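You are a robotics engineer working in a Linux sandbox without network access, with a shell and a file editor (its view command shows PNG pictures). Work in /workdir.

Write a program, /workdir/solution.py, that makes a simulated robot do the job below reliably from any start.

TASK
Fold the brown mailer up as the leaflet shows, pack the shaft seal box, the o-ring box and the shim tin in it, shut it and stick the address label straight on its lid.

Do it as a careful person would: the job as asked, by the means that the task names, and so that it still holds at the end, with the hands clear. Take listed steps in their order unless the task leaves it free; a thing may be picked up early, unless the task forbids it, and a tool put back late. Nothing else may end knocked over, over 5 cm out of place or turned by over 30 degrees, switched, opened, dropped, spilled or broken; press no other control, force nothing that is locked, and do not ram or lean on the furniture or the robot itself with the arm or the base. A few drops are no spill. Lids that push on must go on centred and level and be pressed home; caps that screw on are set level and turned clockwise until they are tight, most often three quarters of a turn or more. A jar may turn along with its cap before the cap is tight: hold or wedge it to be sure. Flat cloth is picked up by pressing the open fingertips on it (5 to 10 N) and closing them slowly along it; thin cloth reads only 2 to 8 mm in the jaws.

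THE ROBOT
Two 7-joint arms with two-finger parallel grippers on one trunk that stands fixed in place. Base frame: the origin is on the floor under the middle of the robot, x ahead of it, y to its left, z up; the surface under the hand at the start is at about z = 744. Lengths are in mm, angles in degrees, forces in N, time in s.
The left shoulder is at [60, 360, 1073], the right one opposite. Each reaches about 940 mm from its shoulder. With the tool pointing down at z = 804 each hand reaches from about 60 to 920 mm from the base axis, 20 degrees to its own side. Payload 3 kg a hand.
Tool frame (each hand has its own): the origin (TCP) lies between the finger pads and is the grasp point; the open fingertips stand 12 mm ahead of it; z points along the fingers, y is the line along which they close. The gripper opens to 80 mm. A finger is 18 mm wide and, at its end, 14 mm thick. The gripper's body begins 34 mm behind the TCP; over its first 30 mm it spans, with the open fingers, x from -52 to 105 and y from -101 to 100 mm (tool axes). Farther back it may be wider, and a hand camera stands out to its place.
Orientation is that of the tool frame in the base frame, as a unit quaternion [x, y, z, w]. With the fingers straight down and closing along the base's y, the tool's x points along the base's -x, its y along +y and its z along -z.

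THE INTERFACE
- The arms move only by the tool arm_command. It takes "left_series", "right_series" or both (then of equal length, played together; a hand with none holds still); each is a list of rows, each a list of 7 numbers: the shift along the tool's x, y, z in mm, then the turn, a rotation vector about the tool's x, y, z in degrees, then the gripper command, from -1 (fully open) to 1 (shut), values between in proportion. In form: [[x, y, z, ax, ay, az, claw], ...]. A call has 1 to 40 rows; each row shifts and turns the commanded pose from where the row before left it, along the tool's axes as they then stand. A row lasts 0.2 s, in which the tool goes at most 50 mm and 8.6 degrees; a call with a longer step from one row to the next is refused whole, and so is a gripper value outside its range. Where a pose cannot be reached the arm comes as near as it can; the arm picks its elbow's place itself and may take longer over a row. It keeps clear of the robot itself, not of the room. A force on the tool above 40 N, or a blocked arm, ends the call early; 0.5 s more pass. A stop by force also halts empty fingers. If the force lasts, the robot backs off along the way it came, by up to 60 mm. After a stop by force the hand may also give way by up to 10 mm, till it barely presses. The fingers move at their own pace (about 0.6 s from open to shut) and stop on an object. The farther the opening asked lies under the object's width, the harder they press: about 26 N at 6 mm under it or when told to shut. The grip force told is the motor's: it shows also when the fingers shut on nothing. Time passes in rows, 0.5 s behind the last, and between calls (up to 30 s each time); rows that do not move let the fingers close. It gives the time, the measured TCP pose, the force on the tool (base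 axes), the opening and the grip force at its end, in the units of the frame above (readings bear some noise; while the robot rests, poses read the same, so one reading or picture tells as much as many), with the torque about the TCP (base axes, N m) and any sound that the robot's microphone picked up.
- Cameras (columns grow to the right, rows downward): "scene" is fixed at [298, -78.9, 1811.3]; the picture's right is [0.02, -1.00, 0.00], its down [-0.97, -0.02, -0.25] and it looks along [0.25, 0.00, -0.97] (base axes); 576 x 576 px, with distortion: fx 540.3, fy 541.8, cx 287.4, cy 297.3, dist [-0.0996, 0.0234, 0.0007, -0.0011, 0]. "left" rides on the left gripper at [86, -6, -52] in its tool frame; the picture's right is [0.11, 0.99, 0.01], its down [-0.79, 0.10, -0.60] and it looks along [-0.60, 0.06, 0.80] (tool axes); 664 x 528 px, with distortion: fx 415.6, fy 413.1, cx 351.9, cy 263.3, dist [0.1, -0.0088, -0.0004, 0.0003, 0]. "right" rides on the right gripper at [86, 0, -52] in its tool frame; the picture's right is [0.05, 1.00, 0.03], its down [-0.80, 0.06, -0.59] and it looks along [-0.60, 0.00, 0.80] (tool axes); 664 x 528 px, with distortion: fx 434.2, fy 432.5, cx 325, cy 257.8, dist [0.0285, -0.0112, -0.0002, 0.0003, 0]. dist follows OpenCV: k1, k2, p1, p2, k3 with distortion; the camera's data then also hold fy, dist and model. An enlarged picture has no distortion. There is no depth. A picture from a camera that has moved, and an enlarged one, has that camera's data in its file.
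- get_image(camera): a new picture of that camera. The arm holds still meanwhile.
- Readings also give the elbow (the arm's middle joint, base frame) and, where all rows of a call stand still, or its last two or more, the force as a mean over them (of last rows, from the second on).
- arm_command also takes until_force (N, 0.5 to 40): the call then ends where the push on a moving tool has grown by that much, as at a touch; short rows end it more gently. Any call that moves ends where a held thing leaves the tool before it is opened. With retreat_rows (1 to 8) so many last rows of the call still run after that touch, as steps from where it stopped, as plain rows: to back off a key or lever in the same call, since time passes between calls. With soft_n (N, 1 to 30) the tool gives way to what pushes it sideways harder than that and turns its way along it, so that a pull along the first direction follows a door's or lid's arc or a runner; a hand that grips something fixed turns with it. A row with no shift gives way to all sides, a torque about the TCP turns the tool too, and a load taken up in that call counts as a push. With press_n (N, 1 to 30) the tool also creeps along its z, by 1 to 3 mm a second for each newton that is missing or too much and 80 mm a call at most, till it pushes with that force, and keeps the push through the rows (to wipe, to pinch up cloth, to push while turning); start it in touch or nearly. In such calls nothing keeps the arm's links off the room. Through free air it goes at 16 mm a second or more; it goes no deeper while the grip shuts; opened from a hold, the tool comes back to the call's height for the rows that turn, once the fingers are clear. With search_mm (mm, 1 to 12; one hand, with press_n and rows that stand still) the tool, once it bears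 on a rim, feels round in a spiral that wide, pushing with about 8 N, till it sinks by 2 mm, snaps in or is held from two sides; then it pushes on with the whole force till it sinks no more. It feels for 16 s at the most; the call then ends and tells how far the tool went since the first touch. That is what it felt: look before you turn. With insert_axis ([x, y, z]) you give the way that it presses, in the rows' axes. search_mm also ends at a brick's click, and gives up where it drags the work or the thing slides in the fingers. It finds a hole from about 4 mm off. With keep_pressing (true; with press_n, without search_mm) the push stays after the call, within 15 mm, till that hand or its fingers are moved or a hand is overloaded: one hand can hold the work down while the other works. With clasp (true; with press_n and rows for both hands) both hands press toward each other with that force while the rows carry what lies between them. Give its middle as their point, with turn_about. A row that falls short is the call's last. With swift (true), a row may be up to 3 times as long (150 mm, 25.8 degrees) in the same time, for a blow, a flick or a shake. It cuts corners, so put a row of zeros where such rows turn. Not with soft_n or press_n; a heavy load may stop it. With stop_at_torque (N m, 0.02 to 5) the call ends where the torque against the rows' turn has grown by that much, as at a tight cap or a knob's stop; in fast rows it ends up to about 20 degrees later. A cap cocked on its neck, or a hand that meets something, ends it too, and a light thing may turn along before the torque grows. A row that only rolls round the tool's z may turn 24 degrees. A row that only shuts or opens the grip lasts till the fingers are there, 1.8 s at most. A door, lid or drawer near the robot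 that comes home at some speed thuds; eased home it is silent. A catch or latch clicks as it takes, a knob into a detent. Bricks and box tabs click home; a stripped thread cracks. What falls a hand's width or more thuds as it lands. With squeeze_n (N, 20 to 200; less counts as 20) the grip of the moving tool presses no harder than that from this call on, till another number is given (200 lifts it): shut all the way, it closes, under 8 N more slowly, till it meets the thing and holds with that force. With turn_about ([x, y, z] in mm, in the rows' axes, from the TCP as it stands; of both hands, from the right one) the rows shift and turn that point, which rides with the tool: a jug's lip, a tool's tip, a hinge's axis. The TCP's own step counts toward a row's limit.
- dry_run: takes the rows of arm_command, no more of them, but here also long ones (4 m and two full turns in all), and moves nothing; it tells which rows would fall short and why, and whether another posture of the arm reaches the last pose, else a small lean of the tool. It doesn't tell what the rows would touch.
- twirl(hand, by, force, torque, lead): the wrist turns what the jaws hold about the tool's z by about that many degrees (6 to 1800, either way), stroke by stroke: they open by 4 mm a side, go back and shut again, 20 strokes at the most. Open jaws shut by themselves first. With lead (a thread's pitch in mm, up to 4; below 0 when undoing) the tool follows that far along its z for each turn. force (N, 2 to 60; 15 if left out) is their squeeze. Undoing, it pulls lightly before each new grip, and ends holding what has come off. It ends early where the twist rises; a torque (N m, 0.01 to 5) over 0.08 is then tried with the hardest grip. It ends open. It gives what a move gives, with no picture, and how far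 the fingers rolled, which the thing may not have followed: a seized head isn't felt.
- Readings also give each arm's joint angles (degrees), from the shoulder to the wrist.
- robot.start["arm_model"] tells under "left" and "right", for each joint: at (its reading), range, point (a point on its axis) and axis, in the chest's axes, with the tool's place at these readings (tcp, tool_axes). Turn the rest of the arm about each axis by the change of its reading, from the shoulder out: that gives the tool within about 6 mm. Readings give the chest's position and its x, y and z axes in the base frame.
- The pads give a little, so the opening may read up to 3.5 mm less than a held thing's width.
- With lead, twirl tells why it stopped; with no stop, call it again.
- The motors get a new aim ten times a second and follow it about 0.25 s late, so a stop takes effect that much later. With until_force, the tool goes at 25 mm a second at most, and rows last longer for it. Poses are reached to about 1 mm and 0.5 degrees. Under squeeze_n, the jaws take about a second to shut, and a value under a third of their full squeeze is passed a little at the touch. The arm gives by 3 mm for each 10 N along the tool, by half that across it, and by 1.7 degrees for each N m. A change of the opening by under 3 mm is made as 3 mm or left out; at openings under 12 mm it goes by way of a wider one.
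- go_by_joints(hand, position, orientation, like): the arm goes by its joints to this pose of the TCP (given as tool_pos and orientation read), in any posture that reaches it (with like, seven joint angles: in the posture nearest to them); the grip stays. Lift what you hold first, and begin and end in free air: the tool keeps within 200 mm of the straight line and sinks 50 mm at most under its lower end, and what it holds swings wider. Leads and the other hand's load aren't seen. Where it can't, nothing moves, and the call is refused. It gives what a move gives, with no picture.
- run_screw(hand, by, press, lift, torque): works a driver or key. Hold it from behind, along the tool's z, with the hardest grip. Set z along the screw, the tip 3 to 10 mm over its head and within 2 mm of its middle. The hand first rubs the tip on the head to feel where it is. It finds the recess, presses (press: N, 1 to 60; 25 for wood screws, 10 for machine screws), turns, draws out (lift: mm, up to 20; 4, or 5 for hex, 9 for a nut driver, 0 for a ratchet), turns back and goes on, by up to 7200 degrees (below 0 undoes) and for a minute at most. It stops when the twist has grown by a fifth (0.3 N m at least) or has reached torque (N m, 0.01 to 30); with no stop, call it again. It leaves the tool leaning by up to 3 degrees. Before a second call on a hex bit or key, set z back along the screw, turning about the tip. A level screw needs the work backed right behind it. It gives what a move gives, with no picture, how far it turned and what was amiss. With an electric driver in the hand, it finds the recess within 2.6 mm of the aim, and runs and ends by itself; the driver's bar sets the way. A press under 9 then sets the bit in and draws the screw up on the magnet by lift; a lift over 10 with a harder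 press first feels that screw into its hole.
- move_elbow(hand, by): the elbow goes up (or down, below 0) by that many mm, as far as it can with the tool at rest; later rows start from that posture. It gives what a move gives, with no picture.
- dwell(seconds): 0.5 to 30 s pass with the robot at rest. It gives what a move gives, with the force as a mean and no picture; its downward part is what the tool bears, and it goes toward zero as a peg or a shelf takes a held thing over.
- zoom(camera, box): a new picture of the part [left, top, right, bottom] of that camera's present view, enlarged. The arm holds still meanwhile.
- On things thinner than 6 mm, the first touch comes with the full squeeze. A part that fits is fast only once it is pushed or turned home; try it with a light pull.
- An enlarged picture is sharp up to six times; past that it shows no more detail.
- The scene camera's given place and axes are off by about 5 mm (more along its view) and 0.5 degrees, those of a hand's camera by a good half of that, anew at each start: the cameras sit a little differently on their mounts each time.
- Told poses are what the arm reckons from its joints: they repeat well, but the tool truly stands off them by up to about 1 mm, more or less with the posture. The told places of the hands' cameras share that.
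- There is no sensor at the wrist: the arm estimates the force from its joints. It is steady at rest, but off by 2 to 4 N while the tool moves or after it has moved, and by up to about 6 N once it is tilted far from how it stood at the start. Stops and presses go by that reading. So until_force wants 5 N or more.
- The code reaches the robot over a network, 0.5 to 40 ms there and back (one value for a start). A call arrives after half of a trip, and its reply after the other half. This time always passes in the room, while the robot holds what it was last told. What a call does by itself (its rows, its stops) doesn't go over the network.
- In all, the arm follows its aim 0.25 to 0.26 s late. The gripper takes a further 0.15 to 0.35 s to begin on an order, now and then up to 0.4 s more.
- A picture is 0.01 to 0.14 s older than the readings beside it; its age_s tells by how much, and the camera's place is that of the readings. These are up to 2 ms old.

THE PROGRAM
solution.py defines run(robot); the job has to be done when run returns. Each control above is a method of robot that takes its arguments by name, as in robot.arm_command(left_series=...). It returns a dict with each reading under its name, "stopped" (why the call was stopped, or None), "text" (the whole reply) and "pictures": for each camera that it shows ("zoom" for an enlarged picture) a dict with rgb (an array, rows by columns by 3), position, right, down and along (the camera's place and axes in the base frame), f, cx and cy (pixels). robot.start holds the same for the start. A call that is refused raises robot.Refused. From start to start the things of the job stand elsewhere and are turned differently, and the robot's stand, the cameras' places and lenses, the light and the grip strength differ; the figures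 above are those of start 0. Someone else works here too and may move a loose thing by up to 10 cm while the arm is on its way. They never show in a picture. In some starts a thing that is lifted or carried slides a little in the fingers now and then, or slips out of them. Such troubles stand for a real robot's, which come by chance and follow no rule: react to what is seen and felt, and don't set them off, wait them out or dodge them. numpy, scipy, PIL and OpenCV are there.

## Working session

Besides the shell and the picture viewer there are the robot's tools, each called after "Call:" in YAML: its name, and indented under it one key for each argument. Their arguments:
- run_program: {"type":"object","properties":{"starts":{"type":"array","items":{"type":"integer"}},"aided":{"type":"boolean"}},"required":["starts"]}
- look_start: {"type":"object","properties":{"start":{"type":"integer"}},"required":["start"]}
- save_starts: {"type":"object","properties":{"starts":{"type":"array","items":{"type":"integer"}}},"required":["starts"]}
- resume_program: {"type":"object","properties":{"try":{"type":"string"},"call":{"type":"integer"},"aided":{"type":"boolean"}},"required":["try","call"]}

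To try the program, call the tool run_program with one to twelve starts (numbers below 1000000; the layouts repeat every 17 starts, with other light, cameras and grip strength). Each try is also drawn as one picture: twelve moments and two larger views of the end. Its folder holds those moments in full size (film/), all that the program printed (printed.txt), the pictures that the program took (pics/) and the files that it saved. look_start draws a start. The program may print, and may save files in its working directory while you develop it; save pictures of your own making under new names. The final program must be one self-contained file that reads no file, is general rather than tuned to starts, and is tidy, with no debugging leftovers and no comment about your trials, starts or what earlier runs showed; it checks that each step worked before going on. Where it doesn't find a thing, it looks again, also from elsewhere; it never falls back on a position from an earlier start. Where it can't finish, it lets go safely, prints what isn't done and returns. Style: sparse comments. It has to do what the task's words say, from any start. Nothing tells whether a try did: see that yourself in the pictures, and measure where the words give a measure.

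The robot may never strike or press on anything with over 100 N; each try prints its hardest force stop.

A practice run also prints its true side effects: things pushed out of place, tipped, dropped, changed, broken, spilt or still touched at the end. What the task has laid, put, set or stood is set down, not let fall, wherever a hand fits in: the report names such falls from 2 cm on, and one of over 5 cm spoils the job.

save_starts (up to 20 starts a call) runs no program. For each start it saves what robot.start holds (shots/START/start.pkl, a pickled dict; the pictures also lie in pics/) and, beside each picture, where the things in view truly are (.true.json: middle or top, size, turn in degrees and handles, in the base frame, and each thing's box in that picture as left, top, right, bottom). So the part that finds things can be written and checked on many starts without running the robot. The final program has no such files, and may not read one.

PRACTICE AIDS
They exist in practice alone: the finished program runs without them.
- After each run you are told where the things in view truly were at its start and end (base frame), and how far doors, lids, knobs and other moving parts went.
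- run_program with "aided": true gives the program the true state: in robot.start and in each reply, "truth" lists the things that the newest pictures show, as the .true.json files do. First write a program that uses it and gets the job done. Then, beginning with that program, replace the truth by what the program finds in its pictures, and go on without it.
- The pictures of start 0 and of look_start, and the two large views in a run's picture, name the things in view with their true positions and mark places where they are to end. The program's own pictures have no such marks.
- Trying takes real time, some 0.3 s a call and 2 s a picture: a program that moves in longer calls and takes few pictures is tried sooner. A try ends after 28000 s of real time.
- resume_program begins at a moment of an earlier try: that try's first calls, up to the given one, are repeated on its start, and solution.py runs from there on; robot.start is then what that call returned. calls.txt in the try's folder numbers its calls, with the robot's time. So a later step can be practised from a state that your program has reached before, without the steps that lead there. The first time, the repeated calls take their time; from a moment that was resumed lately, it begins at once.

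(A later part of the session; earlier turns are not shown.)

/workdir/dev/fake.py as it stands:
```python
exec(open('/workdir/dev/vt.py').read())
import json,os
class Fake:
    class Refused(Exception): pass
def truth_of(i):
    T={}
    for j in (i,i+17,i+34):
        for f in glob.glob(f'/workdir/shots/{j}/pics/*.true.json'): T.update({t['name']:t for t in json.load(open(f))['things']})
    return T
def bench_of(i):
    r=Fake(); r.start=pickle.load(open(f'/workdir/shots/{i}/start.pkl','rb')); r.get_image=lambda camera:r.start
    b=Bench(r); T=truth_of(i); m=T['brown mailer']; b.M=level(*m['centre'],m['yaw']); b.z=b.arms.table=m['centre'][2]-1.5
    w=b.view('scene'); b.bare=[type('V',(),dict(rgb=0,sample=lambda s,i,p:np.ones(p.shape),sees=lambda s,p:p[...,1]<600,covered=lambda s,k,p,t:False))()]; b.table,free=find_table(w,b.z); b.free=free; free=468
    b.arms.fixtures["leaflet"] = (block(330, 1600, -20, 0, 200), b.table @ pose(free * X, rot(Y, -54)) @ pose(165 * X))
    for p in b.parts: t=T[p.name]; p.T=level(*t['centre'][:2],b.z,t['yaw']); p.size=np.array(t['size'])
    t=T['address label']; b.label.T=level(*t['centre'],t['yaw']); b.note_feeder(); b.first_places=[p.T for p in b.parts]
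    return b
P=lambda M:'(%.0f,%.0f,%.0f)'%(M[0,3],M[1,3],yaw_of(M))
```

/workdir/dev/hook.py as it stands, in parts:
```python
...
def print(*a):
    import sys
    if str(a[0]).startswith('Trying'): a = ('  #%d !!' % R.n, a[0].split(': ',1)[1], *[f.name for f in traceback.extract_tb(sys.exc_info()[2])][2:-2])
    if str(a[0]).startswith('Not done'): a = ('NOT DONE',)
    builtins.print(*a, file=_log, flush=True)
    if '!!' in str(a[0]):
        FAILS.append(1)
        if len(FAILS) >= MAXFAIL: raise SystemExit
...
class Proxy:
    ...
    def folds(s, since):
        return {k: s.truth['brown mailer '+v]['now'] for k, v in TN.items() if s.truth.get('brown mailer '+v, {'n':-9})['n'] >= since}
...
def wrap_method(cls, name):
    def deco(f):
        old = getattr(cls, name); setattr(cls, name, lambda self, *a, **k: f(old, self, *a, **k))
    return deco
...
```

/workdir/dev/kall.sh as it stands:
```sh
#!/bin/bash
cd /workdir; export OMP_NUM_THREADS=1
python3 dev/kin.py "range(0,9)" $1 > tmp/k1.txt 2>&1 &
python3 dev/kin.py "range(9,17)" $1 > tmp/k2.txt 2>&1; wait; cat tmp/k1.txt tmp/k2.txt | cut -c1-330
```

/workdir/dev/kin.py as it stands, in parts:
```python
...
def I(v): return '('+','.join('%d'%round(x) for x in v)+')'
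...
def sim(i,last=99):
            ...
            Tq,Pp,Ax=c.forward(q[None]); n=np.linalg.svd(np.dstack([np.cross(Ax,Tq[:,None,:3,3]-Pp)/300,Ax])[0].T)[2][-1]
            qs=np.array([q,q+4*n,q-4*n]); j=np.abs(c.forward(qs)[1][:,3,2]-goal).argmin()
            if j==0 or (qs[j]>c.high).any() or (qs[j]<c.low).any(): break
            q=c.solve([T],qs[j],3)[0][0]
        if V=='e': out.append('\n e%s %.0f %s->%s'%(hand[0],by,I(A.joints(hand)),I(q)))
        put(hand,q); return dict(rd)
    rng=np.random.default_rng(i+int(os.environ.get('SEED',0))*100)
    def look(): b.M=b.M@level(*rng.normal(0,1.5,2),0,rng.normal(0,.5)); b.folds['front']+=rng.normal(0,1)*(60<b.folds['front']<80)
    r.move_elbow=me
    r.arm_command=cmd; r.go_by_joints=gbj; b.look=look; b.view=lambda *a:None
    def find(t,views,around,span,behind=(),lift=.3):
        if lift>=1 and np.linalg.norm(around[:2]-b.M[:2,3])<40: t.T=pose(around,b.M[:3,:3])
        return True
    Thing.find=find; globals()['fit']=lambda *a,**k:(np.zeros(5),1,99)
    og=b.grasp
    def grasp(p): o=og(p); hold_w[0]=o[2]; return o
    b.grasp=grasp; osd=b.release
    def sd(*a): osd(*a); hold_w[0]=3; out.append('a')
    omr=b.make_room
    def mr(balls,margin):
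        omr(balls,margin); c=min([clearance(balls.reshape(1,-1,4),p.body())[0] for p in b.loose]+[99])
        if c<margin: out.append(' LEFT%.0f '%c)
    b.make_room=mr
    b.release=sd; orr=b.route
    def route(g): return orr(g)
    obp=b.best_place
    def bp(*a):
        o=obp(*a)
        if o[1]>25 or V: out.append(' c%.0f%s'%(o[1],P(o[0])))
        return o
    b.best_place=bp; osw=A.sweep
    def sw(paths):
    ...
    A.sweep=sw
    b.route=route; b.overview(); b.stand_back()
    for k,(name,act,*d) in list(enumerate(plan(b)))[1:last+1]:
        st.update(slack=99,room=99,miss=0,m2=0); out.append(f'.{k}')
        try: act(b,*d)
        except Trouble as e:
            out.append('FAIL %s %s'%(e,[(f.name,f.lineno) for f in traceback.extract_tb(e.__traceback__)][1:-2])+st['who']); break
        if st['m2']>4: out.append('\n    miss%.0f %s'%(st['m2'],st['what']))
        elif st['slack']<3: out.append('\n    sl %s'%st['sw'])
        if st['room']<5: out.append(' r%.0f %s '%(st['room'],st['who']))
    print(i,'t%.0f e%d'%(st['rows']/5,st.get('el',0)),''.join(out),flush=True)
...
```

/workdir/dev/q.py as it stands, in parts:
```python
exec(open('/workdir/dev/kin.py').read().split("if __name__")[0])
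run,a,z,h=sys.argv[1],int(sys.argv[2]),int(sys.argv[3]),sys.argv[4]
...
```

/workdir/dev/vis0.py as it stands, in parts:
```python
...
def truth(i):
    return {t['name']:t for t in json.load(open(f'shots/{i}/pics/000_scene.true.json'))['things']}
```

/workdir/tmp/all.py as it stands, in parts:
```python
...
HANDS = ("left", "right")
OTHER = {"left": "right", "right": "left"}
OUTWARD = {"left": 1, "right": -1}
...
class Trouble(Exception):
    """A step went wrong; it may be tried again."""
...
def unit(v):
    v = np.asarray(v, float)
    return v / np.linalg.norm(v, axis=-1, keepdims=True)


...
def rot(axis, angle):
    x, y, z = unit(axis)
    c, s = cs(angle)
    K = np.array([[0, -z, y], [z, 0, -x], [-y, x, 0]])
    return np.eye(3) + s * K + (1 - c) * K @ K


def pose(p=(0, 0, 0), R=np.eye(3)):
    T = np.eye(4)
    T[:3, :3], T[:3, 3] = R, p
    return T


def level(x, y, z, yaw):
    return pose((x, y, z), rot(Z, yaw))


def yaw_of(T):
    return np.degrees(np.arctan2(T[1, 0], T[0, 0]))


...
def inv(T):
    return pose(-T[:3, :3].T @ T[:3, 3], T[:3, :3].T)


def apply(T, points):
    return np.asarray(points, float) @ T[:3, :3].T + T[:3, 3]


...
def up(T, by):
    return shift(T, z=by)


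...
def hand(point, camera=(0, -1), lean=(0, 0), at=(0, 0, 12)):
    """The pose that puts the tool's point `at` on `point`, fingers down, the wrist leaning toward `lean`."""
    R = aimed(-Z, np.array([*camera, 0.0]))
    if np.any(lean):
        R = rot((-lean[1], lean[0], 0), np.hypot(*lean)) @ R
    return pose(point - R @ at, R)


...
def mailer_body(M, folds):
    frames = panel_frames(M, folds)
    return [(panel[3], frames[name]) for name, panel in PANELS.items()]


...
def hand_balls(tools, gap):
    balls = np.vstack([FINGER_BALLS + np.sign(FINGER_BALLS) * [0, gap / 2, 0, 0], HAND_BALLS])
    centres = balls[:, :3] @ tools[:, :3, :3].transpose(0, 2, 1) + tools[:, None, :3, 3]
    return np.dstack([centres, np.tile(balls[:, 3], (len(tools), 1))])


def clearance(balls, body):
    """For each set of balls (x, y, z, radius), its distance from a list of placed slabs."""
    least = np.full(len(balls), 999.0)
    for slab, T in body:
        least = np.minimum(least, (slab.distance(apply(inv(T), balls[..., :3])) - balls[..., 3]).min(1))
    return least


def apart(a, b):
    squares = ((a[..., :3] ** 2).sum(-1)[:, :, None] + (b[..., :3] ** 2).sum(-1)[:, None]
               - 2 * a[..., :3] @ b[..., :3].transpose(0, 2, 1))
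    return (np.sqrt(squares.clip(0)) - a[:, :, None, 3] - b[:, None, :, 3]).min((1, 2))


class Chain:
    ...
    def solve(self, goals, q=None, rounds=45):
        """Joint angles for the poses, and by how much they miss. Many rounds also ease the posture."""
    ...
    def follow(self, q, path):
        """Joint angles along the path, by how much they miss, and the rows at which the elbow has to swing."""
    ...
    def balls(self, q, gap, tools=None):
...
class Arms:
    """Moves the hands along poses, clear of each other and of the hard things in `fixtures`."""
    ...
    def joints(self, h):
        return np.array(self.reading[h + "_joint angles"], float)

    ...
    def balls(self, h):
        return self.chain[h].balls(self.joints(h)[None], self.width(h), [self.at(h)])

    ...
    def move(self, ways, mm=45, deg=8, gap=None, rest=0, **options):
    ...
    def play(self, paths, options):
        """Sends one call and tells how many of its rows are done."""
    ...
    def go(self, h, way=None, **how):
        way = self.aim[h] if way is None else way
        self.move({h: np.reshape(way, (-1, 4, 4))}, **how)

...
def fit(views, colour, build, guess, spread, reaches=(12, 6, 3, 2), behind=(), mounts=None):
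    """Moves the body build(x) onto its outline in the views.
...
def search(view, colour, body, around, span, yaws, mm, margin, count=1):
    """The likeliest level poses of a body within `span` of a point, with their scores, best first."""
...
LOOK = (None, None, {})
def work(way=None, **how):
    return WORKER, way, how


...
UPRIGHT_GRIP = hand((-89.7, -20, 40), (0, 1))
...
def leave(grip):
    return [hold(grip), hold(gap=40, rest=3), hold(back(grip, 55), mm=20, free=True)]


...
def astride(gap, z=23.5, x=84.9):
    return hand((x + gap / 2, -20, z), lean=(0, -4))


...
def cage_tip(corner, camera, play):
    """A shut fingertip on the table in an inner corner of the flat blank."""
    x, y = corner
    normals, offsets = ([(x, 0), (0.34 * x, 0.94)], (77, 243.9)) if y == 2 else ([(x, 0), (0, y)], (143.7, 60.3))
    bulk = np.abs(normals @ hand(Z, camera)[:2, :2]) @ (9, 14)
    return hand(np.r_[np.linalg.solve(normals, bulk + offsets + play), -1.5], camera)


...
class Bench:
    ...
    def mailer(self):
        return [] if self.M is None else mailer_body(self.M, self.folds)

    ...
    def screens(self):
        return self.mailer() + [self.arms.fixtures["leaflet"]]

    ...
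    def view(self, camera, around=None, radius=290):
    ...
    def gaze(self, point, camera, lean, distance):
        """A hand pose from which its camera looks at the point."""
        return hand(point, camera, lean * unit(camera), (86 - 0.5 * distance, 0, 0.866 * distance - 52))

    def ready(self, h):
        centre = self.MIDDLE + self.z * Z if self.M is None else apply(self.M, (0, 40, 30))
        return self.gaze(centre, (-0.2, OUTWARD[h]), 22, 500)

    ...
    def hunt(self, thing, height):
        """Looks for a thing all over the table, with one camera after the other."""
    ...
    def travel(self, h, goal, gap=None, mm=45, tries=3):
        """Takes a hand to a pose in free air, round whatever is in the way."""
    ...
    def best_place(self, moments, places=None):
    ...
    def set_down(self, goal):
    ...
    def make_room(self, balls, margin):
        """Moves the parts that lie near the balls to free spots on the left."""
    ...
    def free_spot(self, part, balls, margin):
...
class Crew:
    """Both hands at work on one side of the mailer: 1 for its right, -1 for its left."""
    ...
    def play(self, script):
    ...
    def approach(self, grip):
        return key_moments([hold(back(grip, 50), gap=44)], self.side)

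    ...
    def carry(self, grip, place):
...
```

```bash
cd /workdir && export OMP_NUM_THREADS=1 && dev/ed <<'EOF'
@@@
        self.least = self.low * [1, 0, 1, 1, 1, 0, 1]  # shoulder and wrist flip over at zero
===
        self.least = self.low * [1, 0, 1, 1, 1, 0, 1]  # shoulder and wrist flip over at zero
        self.most = self.high - [0, 0, 0, 9, 0, 0, 0]  # the forearm meets the shoulder before the elbow's stop
@@@
        return np.minimum(q - self.least, self.high - q)
===
        return np.minimum(q - self.least, self.most - q) * [1, 1, 1, 2, 1, 1, 1]
@@@
                if stops > 3 or "arm" in self.reading["stopped"]:
===
                if stops > 3 or re.search("other arm|outside", self.reading["stopped"]):
@@@
    def choose(self, h, ways, gap, body):
===
    def feel(self, tools):
        """Presses the fingertips on a surface that they should just touch, and tells how much higher it is."""
        self.move({h: [up(T, 10)] for h, T in tools.items()}, mm=30)
        self.move({h: [up(T, -5)] for h, T in tools.items()}, mm=3, rest=2)
        return {h: self.at(h)[2, 3] - T[2, 3] for h, T in tools.items()}

    def choose(self, h, ways, gap, body):
@@@
        return self.gaze(centre, (-0.2, OUTWARD[h]), 22, 500)
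===
        return self.gaze(np.r_[max(centre[0], 520), centre[1:]], (-0.2, OUTWARD[h]), 22, 500)
@@@
        """Fits the table's height and each camera's offset on its mount to views of the flat blank."""
===
        """Feels the table's height and fits each camera's offset on its mount to views of the flat blank."""
@@@
        x, share, _ = fit(views, brownness, lambda x: mailer_body(level(*x[:4]), {}),
...
        self.z = self.arms.table = x[2] - 1.5
===
        def adjust(M, leeway):
            x, share, _ = fit(views, brownness, lambda x: mailer_body(level(*x[:4]), {}),
                              np.r_[M[:3, 3], yaw_of(M), np.zeros(18)],
                              np.r_[20, 20, leeway, 10, np.repeat([6, 0.5, 3, 0.3, 3, 0.3], 3)], (20, 10, 4, 2, 2),
                              mounts=mounts)
            require(share > 0.8, "the views of the blank do not agree")
            self.M, self.mounts = level(*x[:4]), mounts(x)
            self.z = self.arms.table = x[2] - 1.5

        adjust(self.M, 20)
        spot = hand(apply(self.M, (0, 90, 1.5)), (-1, -1))
        self.travel("right", up(spot, 50), 0)
        rise = self.arms.feel({"right": spot})["right"]
        self.arms.go("right", up(spot, 50), mm=10)
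        self.travel("right", self.ready("right"), 80)
        adjust(up(self.M, rise), 0.05)
@@@
def require(condition, failure):
    if not condition:
        raise Trouble(failure)


def slide(
===
def slide(
@@@
    """The job cannot go on."""
===
    """The job cannot go on."""


def require(condition, failure):
    if not condition:
        raise Trouble(failure)
@@@
    def at(frames, play, height):
        return {h: up(np.reshape(frames, (-1, 4, 4)) @ cage_tip(*tips[h], play), height) for h in HANDS}

===
    def at(frames, play, height):
        return {h: up(np.reshape(frames, (-1, 4, 4)) @ cage_tip(*tips[h], play), height + felt[h]) for h in HANDS}

    felt = dict.fromkeys(HANDS, 0)
@@@
    arms.move(at(bench.M, 7, 12), mm=30)
...
    bench.M = route[count - 1]
===
    felt = arms.feel({h: T[0] for h, T in at(bench.M, 7, 0).items()})
    felt = {h: min(rise, 1.5) for h, rise in felt.items()}
    arms.move(at(bench.M, 7, 1.3), mm=3, rest=1)
    arms.move(at([bench.M, *route[1:count]], 2, 1.3), mm=5, deg=2)
    bench.M = route[count - 1]
@@@
    def pick(self, part):
...
        arms.go(h, up(T, 20))
===
    def pick(self, part):
        """Grips a part, unless the mailer leaves no room for the hand; tells whether it did."""
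        arms, h, still = self.arms, "left", False
        self.travel("right", self.ready("right"), 80)
        for looks_left in (4, 3, 2, 1, 0):
            _, T, width, gap = self.grasp(part)
            if clearance(hand_balls(np.array([T, up(T, 50)]), gap), self.mailer()).min() < -3:
                return False
            if still or not looks_left:
                break
            self.travel(h, up(T, 80), 80)
            was = part.T[:3, 3] * [1, 1, 0] + self.z * Z
            if part.find([self.view(h)], was, (170, 170), self.screens()):
                still = np.linalg.norm(part.T[:3, 3] - was) < 15
            else:
                self.hunt(part, 0)
        self.travel(h, up(T, 80), gap)
        arms.go(h, up(T, 20))
@@@
        self.carried, part.grip = part, inv(part.T) @ T
===
        self.carried, part.grip = part, inv(part.T) @ T
        return True
@@@
            self.pick(part)
            self.set_down(self.free_spot(part, balls[0], margin))
===
            if self.pick(part):
                self.set_down(self.free_spot(part, balls[0], margin))
@@@
        self.make_room(np.vstack([outline, *hands]), 15)
===
        shade = [(*apply(route[-1], (x, y, 0)), 100) for x in (-55, 55) for y in range(-20, 161, 45)]
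        self.make_room(np.vstack([outline, shade, *hands]), 15)
@@@
    bench.pick(part)
    start = part.T @ part.grip
===
    if not bench.pick(part):
        make_way(bench, part)
        require(bench.pick(part), f"the {part.name} lies too close to the mailer")
    start = part.T @ part.grip
@@@
def put_in(bench, part):
===
def make_way(bench, part):
    """Draws the mailer away from a part."""
    toward = unit(apply(inv(bench.M), part.T[:3, 3]) * [1, 1, 0])
    crew = Crew(bench, 1 if toward[0] > 0 else -1)
    places = [bench.M @ pose(-100 * rot(Z, angle) @ toward) for angle in range(-60, 61, 20)]
    crew.carry(lambda: UPRIGHT_GRIP, bench.best_place(crew.approach(UPRIGHT_GRIP), places)[0])
    crew.play(leave(UPRIGHT_GRIP) + [LOOK])


def put_in(bench, part):
@@@
        for gap in (9, 8, 10, 8.5):
===
        for gap, depth in ((9, 15), (8, 13), (9, 11), (8, 11), (10, 10), (8.5, 10)):
@@@
                crew.play(lock_script(gap))
===
                crew.play(lock_script(gap, depth))
@@@
def lock_script(gap):
===
def lock_script(gap, z):
@@@
work(astride(10, 15), mm=2, rest=3)
===
work(astride(10, z), mm=2, rest=3)
@@@
folds["tuck"], 142 if folds["tuck"] < 40 else 150)
===
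folds["tuck"], 136 if folds["tuck"] < 40 else 140)
@@@
IK = []; STEP = [0]
===
@wrap_method(Arms, 'feel')
def _(old, a, tools):
    r = old(a, tools); m = R.truth.get('brown mailer'); print('  #%d feel' % R.n, *['%.1f' % v for v in r.values()], 'z%.1f/%s' % (B.z, m and m['centre'][2]-1.5)); return r
IK = []; STEP = [0]
EOF
python3 - <<'EOF'
s=open('/workdir/dev/kin.py').read()
s=s.replace("    r.move_elbow=me\n","    r.move_elbow=me; A.feel=lambda t:(A.move({h:[T] for h,T in t.items()}),dict.fromkeys(t,0))[1]\n")
s=s.replace("elif st['slack']<3:","elif st['slack']<0:")
s=s.replace("    b.make_room=mr\n","    b.make_room=mr; opk=b.pick\n    def pk(p):\n        o=opk(p)\n        if not o: out.append('HEM')\n        return o\n    b.pick=pk\n")
open('/workdir/dev/kin.py','w').write(s)
EOF
dev/kall.sh | sed -E 's/ c[0-9]+\([^)]*\)//g'
```

```text
0 t677 e30 JJ.1.2a.3aa.4.5.6.7.8a.9a.10a.11.12.13
1 t710 e48 J.1aaa
    sl l(-166,-81,120) z(0,0) q(-138,39,103,171,-67,42,-6) M(403,261,-95).2.3
    sl lT(-153,-10,179) z(4,1) q(-100,66,95,167,-86,46,-7) M(439,74,-73).4.5.6.7.8a.9a.10a.11.12
    sl rT(322,-136,221) z(0,0) q(-120,80,118,172,-61,84,26) M(532,-50,-105).13
2 t408 e23 J.1.2.3aaa.4.5FAIL an arm has no room to move [('crease_tuck', 1686), ('play', 1488)]armsl(-90,-35,47)r(45,162,126)
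3 t767 e53 JJ.1aa
    sl r(164,-83,120) z(0,0) q(-66,45,102,168,-68,48,-6) M(360,19,-106) r0 feeder17l(-165,84,11)r(165,-84,11) .2a
    sl rT(77,-85,210) z(-3,3) q(-80,33,131,165,-73,31,36) M(360,18,-105).3
    sl lT(-77,-85,210) z(3,3) q(-79,49,117,165,-83,48,41) M(440,70,-60).4.5.6.7.8a.9a.10a.11.12.13
4 t739 e53 JJ.1
    sl lT(-156,-81,162) z(0,0) q(-70,59,103,166,-69,63,15) M(368,-11,-80).2aaa LEFT1 
    sl l(-49,-153,147) z(2,-5) q(-115,68,95,167,-49,84,-46) M(403,278,-90).3a
    sl lT(-77,-82,210) z(3,2) q(-86,38,120,165,-80,35,40) M(440,70,-60).4.5.6.7.8a.9a.10a.11.12.13
5 t692 e39 JJ.1aaa.2.3.4.5.6.7.8a.9a.10a.11.12.13
6 t695 e47 JJ.1a.2a.3a.4a.5.6.7.8a.9a.10a.11.12.13
7 t721 e43 JJ.1aa.2.3.4a LEFT13 .5.6.7a.8a.9a.10a.11.12.13
8 t704 e49 J.1aa.2.3 r-0 feeder13l(-63,-61,63)r(214,-11,63) .4a.5.6.7.8a.9a.10a.11.12.13
9 t692 e35 J.1aaa.2.3a.4.5.6.7.8a.9a.10a.11.12.13
10 t691 e32 JJ.1.2aa.3a.4.5.6.7.8a.9a.10a.11.12.13
11 t669 e32 JJ.1.2aa.3.4.5.6.7.8a.9a.10a.11.12.13
12 t726 e49 JJ.1a.2aaa LEFT14 .3.4a.5.6.7.8a.9a.10a.11.12.13
13 t686 e30 JJ.1aa r1 label13l(-160,81,12)r(165,-84,12) .2a.3.4.5.6.7.8a.9a.10a.11.12.13
14 t695 e34 JJ.1a.2a.3a.4.5.6.7a.8a.9a.10a.11.12.13
15 t680 e39 J.1.2.3aa
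    sl lT(-130,-55,150) z(3,2) q(-94,61,89,165,-91,39,-12) M(450,76,-86).4a LEFT10 .5.6.7.8a.9a.10a.11.12.13
16 t688 e31 JJ.1a.2.3.4.5.6.7aa LEFT7 .8a.9a.10a.11.12.13
```

```bash
cd /workdir && export OMP_NUM_THREADS=1 && cat > tmp/pre.py <<'EOF'
_sw=Arms.sweep
def sw(s,paths):
    balls,room=_sw(s,paths)
    if room.min()<12 and apart(*balls.values()).min()<12:
        j=room.argmin(); h=list(paths)[0]; q=s.chain[h].follow(s.joints(h),paths[h])[0][j]
        a,b=balls[h][j],balls[OTHER[h]][0]; D=np.linalg.norm(a[:,None,:3]-b[None,:,:3],axis=2)-a[:,None,3]-b[None,:,3]
        print('room',I(room),h,I(q),'easy',I(s.chain[h].solve([paths[h][j]])[0][0]),'other',I(s.joints(OTHER[h])),np.unravel_index(D.argmin(),D.shape))
    return balls,room
Arms.sweep=sw
EOF
V=1 PRE="exec(open('tmp/pre.py').read())" python3 dev/kin.py "[2]" 5 | cut -c1-330
```

```text
room (63,63,63,63,58,48,39,29,21,16,13,12,12,13,16,21) left (-58,49,63,136,-95,37,77) easy (-51,41,55,136,-90,28,78) other (-16,70,61,109,-75,37,-7) (np.int64(6), np.int64(21))
room (63,63,63,63,63,-18,-69,25,-89,63,63,63,63,63) right (91,99,51,6,-59,105,-90) easy (11,69,48,61,-65,59,-28) other (-62,54,64,140,-109,43,86) (np.int64(40), np.int64(24))
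2 t408 e23 J.1 c0(472,35,-92) c1(465,26,-82).2 c35(500,100,-90) c7(470,190,-90) c10(470,70,-90).3 c6(530,160,-75)aaa.4 c0(560,160,-90).5 c-2(559,157,-90) c-2(559,157,-90) c-2(559,157,-90)FAIL an arm has no room to move [('crease_tuck', 1686), ('play', 1488)]armsl(-90,-35,47)r(45,162,126)
```

```bash
cd /workdir && wc -l src/* && ls && ls dev && cat dev/kall.sh && cat dev/kin.py
```

```text
  210 src/a_geom.py
  281 src/b_arms.py
  228 src/c_vision.py
  343 src/d_scripts.py
  475 src/e_bench.py
  361 src/f_job.py
 1898 total
__pycache__
dev
pics
runs
shots
solution.py
src
start0
tmp
b.sh
bad.sh
build.py
dbg.py
e1.py
e10.py
e11.py
e12.py
e13.py
e14_label.py
e15_label.py
e2.py
e3.py
e4.py
e5.py
e6.py
e7.py
e8.py
e9.py
ed
ed.py
f1.py
f2.py
f3.py
fake.py
hook.py
kall.sh
kin.py
last.sh
lib0.py
lib1.py
lock.sh
model.py
mont.py
mv.sh
pics.py
q.py
rect.py
vis0.py
vt.py
#!/bin/bash
cd /workdir; export OMP_NUM_THREADS=1
python3 dev/kin.py "range(0,9)" $1 > tmp/k1.txt 2>&1 &
python3 dev/kin.py "range(9,17)" $1 > tmp/k2.txt 2>&1; wait; cat tmp/k1.txt tmp/k2.txt | cut -c1-330
exec(open('/workdir/dev/fake.py').read())
import traceback; V=os.environ.get('V'); exec(os.environ.get('PRE',''))
def I(v): return '('+','.join('%d'%round(x) for x in v)+')'
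def raw(c,q,p):
    o=[]
    for T in p: (q,),(m,)=c.solve([T],q,3); o.append((q,m))
    return map(np.array,zip(*o))
def sim(i,last=99):
    b=bench_of(i); r=b.robot; A=b.arms; rd=dict(r.start); out=[]; st=dict(slack=99,room=99,rows=0,miss=0,m2=0); hold_w=[3]
    def put(h,q):
        T=A.chain[h].forward(q[None])[0][0]; rd[h+'_joint angles']=q; rd[h+'_tool_pos']=T[:3,3]; rd[h+'_orientation']=Rotation.from_matrix(T[:3,:3]).as_quat()
    def cmd(**k):
        rd.update(stopped=None,text='',heard='click')
        paths={}
        for h in HANDS:
            if h+'_series' in k:
                T=A.aim[h]; p=[]
                for row in k[h+'_series']: T=T@nudge(np.array(row[:6])); p.append(T)
                paths[h]=p
        pass
        for h,p in paths.items():
            q,m=raw(A.chain[h],A.joints(h),p); put(h,q[-1]); sl=A.chain[h].slack(q); j=sl.argmin(); L=inv(b.M)@p[j]
            if sl[j]<st['slack']: st['slack']=sl[j]; st['sw']='%s%s%s z%s q%s M%s'%(h[0],'T'*('travel' in [f.name for f in traceback.extract_stack()]),I(L[:3,3]),I(10*L[:2,2]),I(q[j]),P(b.M))
            st['miss']=max(st['miss'],m.max())
            T2=A.chain[h].forward(q)[0]; m=np.array([np.linalg.norm(np.concatenate(step(a,c))*[1,1,1,5,5,5]) for a,c in zip(T2,p)])
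            if m.max()>st['m2']:
                j=m.argmax(); st['m2']=m.max(); L=inv(b.M)@p[j]; fr=[f.name for f in traceback.extract_stack()]
                st['what']='%s%s %s cam%s z%s q%s'%(h[0],'T' if 'travel' in fr else '',I(L[:3,3]),I(10*L[:2,0]),I(10*L[:2,2]),I(q[j]))
            rd[h+'_grip_width']=max(A.gap[h],hold_w[0] if h=='left' else 3)
        st['rows']+=len(p)+2.5
        return dict(rd)
    def gbj(hand,position,orientation,like): put(hand,np.array(like)); out.append('J'); return dict(rd)
    def me(hand,by):
        c=A.chain[hand]; q=A.joints(hand); T,Pp,Ax=c.forward(q[None]); T=T[0]; goal=Pp[0,3,2]+by; st['el']=st.get('el',0)+1
        for k in range(60):
            Tq,Pp,Ax=c.forward(q[None]); n=np.linalg.svd(np.dstack([np.cross(Ax,Tq[:,None,:3,3]-Pp)/300,Ax])[0].T)[2][-1]
            qs=np.array([q,q+4*n,q-4*n]); j=np.abs(c.forward(qs)[1][:,3,2]-goal).argmin()
            if j==0 or (qs[j]>c.high).any() or (qs[j]<c.low).any(): break
            q=c.solve([T],qs[j],3)[0][0]
        if V=='e': out.append('\n e%s %.0f %s->%s'%(hand[0],by,I(A.joints(hand)),I(q)))
        put(hand,q); return dict(rd)
    rng=np.random.default_rng(i+int(os.environ.get('SEED',0))*100)
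    def look(): b.M=b.M@level(*rng.normal(0,1.5,2),0,rng.normal(0,.5)); b.folds['front']+=rng.normal(0,1)*(60<b.folds['front']<80)
    r.move_elbow=me; A.feel=lambda t:(A.move({h:[T] for h,T in t.items()}),dict.fromkeys(t,0))[1]
    r.arm_command=cmd; r.go_by_joints=gbj; b.look=look; b.view=lambda *a:None
    def find(t,views,around,span,behind=(),lift=.3):
        if lift>=1 and np.linalg.norm(around[:2]-b.M[:2,3])<40: t.T=pose(around,b.M[:3,:3])
        return True
    Thing.find=find; globals()['fit']=lambda *a,**k:(np.zeros(5),1,99)
    og=b.grasp
    def grasp(p): o=og(p); hold_w[0]=o[2]; return o
    b.grasp=grasp; osd=b.release
    def sd(*a): osd(*a); hold_w[0]=3; out.append('a')
    omr=b.make_room
    def mr(balls,margin):
        omr(balls,margin); c=min([clearance(balls.reshape(1,-1,4),p.body())[0] for p in b.loose]+[99])
        if c<margin: out.append(' LEFT%.0f '%c)
    b.make_room=mr; opk=b.pick
    def pk(p):
        o=opk(p)
        if not o: out.append('HEM')
        return o
    b.pick=pk
    b.release=sd; orr=b.route
    def route(g): return orr(g)
    obp=b.best_place
    def bp(*a):
        o=obp(*a)
        if o[1]>25 or V: out.append(' c%.0f%s'%(o[1],P(o[0])))
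        return o
    b.best_place=bp; osw=A.sweep
    def sw(paths):
        balls,room=osw(paths); j=room.argmin()
        if room[j]<st['room']:
            st['room']=room[j]; who='arms'
            for h in paths:
                for k,f in A.fixtures.items():
                    if clearance(balls[h][j:j+1],[f])[0]<=room[j]+1e-6: who=k+str(int(np.argmin(f[0].distance(apply(inv(f[1]),balls[h][j,:,:3]))-balls[h][j,:,3])))
            st['who']=who+('T' if 'travel' in [f.name for f in traceback.extract_stack()] else '')+''.join(h[0]+I((inv(b.M)@(paths[h][j] if h in paths else A.aim[h]))[:3,3]) for h in HANDS)
        return balls,room
    A.sweep=sw
    b.route=route; b.overview(); b.stand_back()
    for k,(name,act,*d) in list(enumerate(plan(b)))[1:last+1]:
        st.update(slack=99,room=99,miss=0,m2=0); out.append(f'.{k}')
        try: act(b,*d)
        except Trouble as e:
            out.append('FAIL %s %s'%(e,[(f.name,f.lineno) for f in traceback.extract_tb(e.__traceback__)][1:-2])+st['who']); break
        if st['m2']>4: out.append('\n    miss%.0f %s'%(st['m2'],st['what']))
        elif st['slack']<0: out.append('\n    sl %s'%st['sw'])
        if st['room']<5: out.append(' r%.0f %s '%(st['room'],st['who']))
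    print(i,'t%.0f e%d'%(st['rows']/5,st.get('el',0)),''.join(out),flush=True)
if __name__=='__main__':
    for i in eval(sys.argv[1]): sim(i,int(sys.argv[2]) if len(sys.argv)>2 else 99)
```

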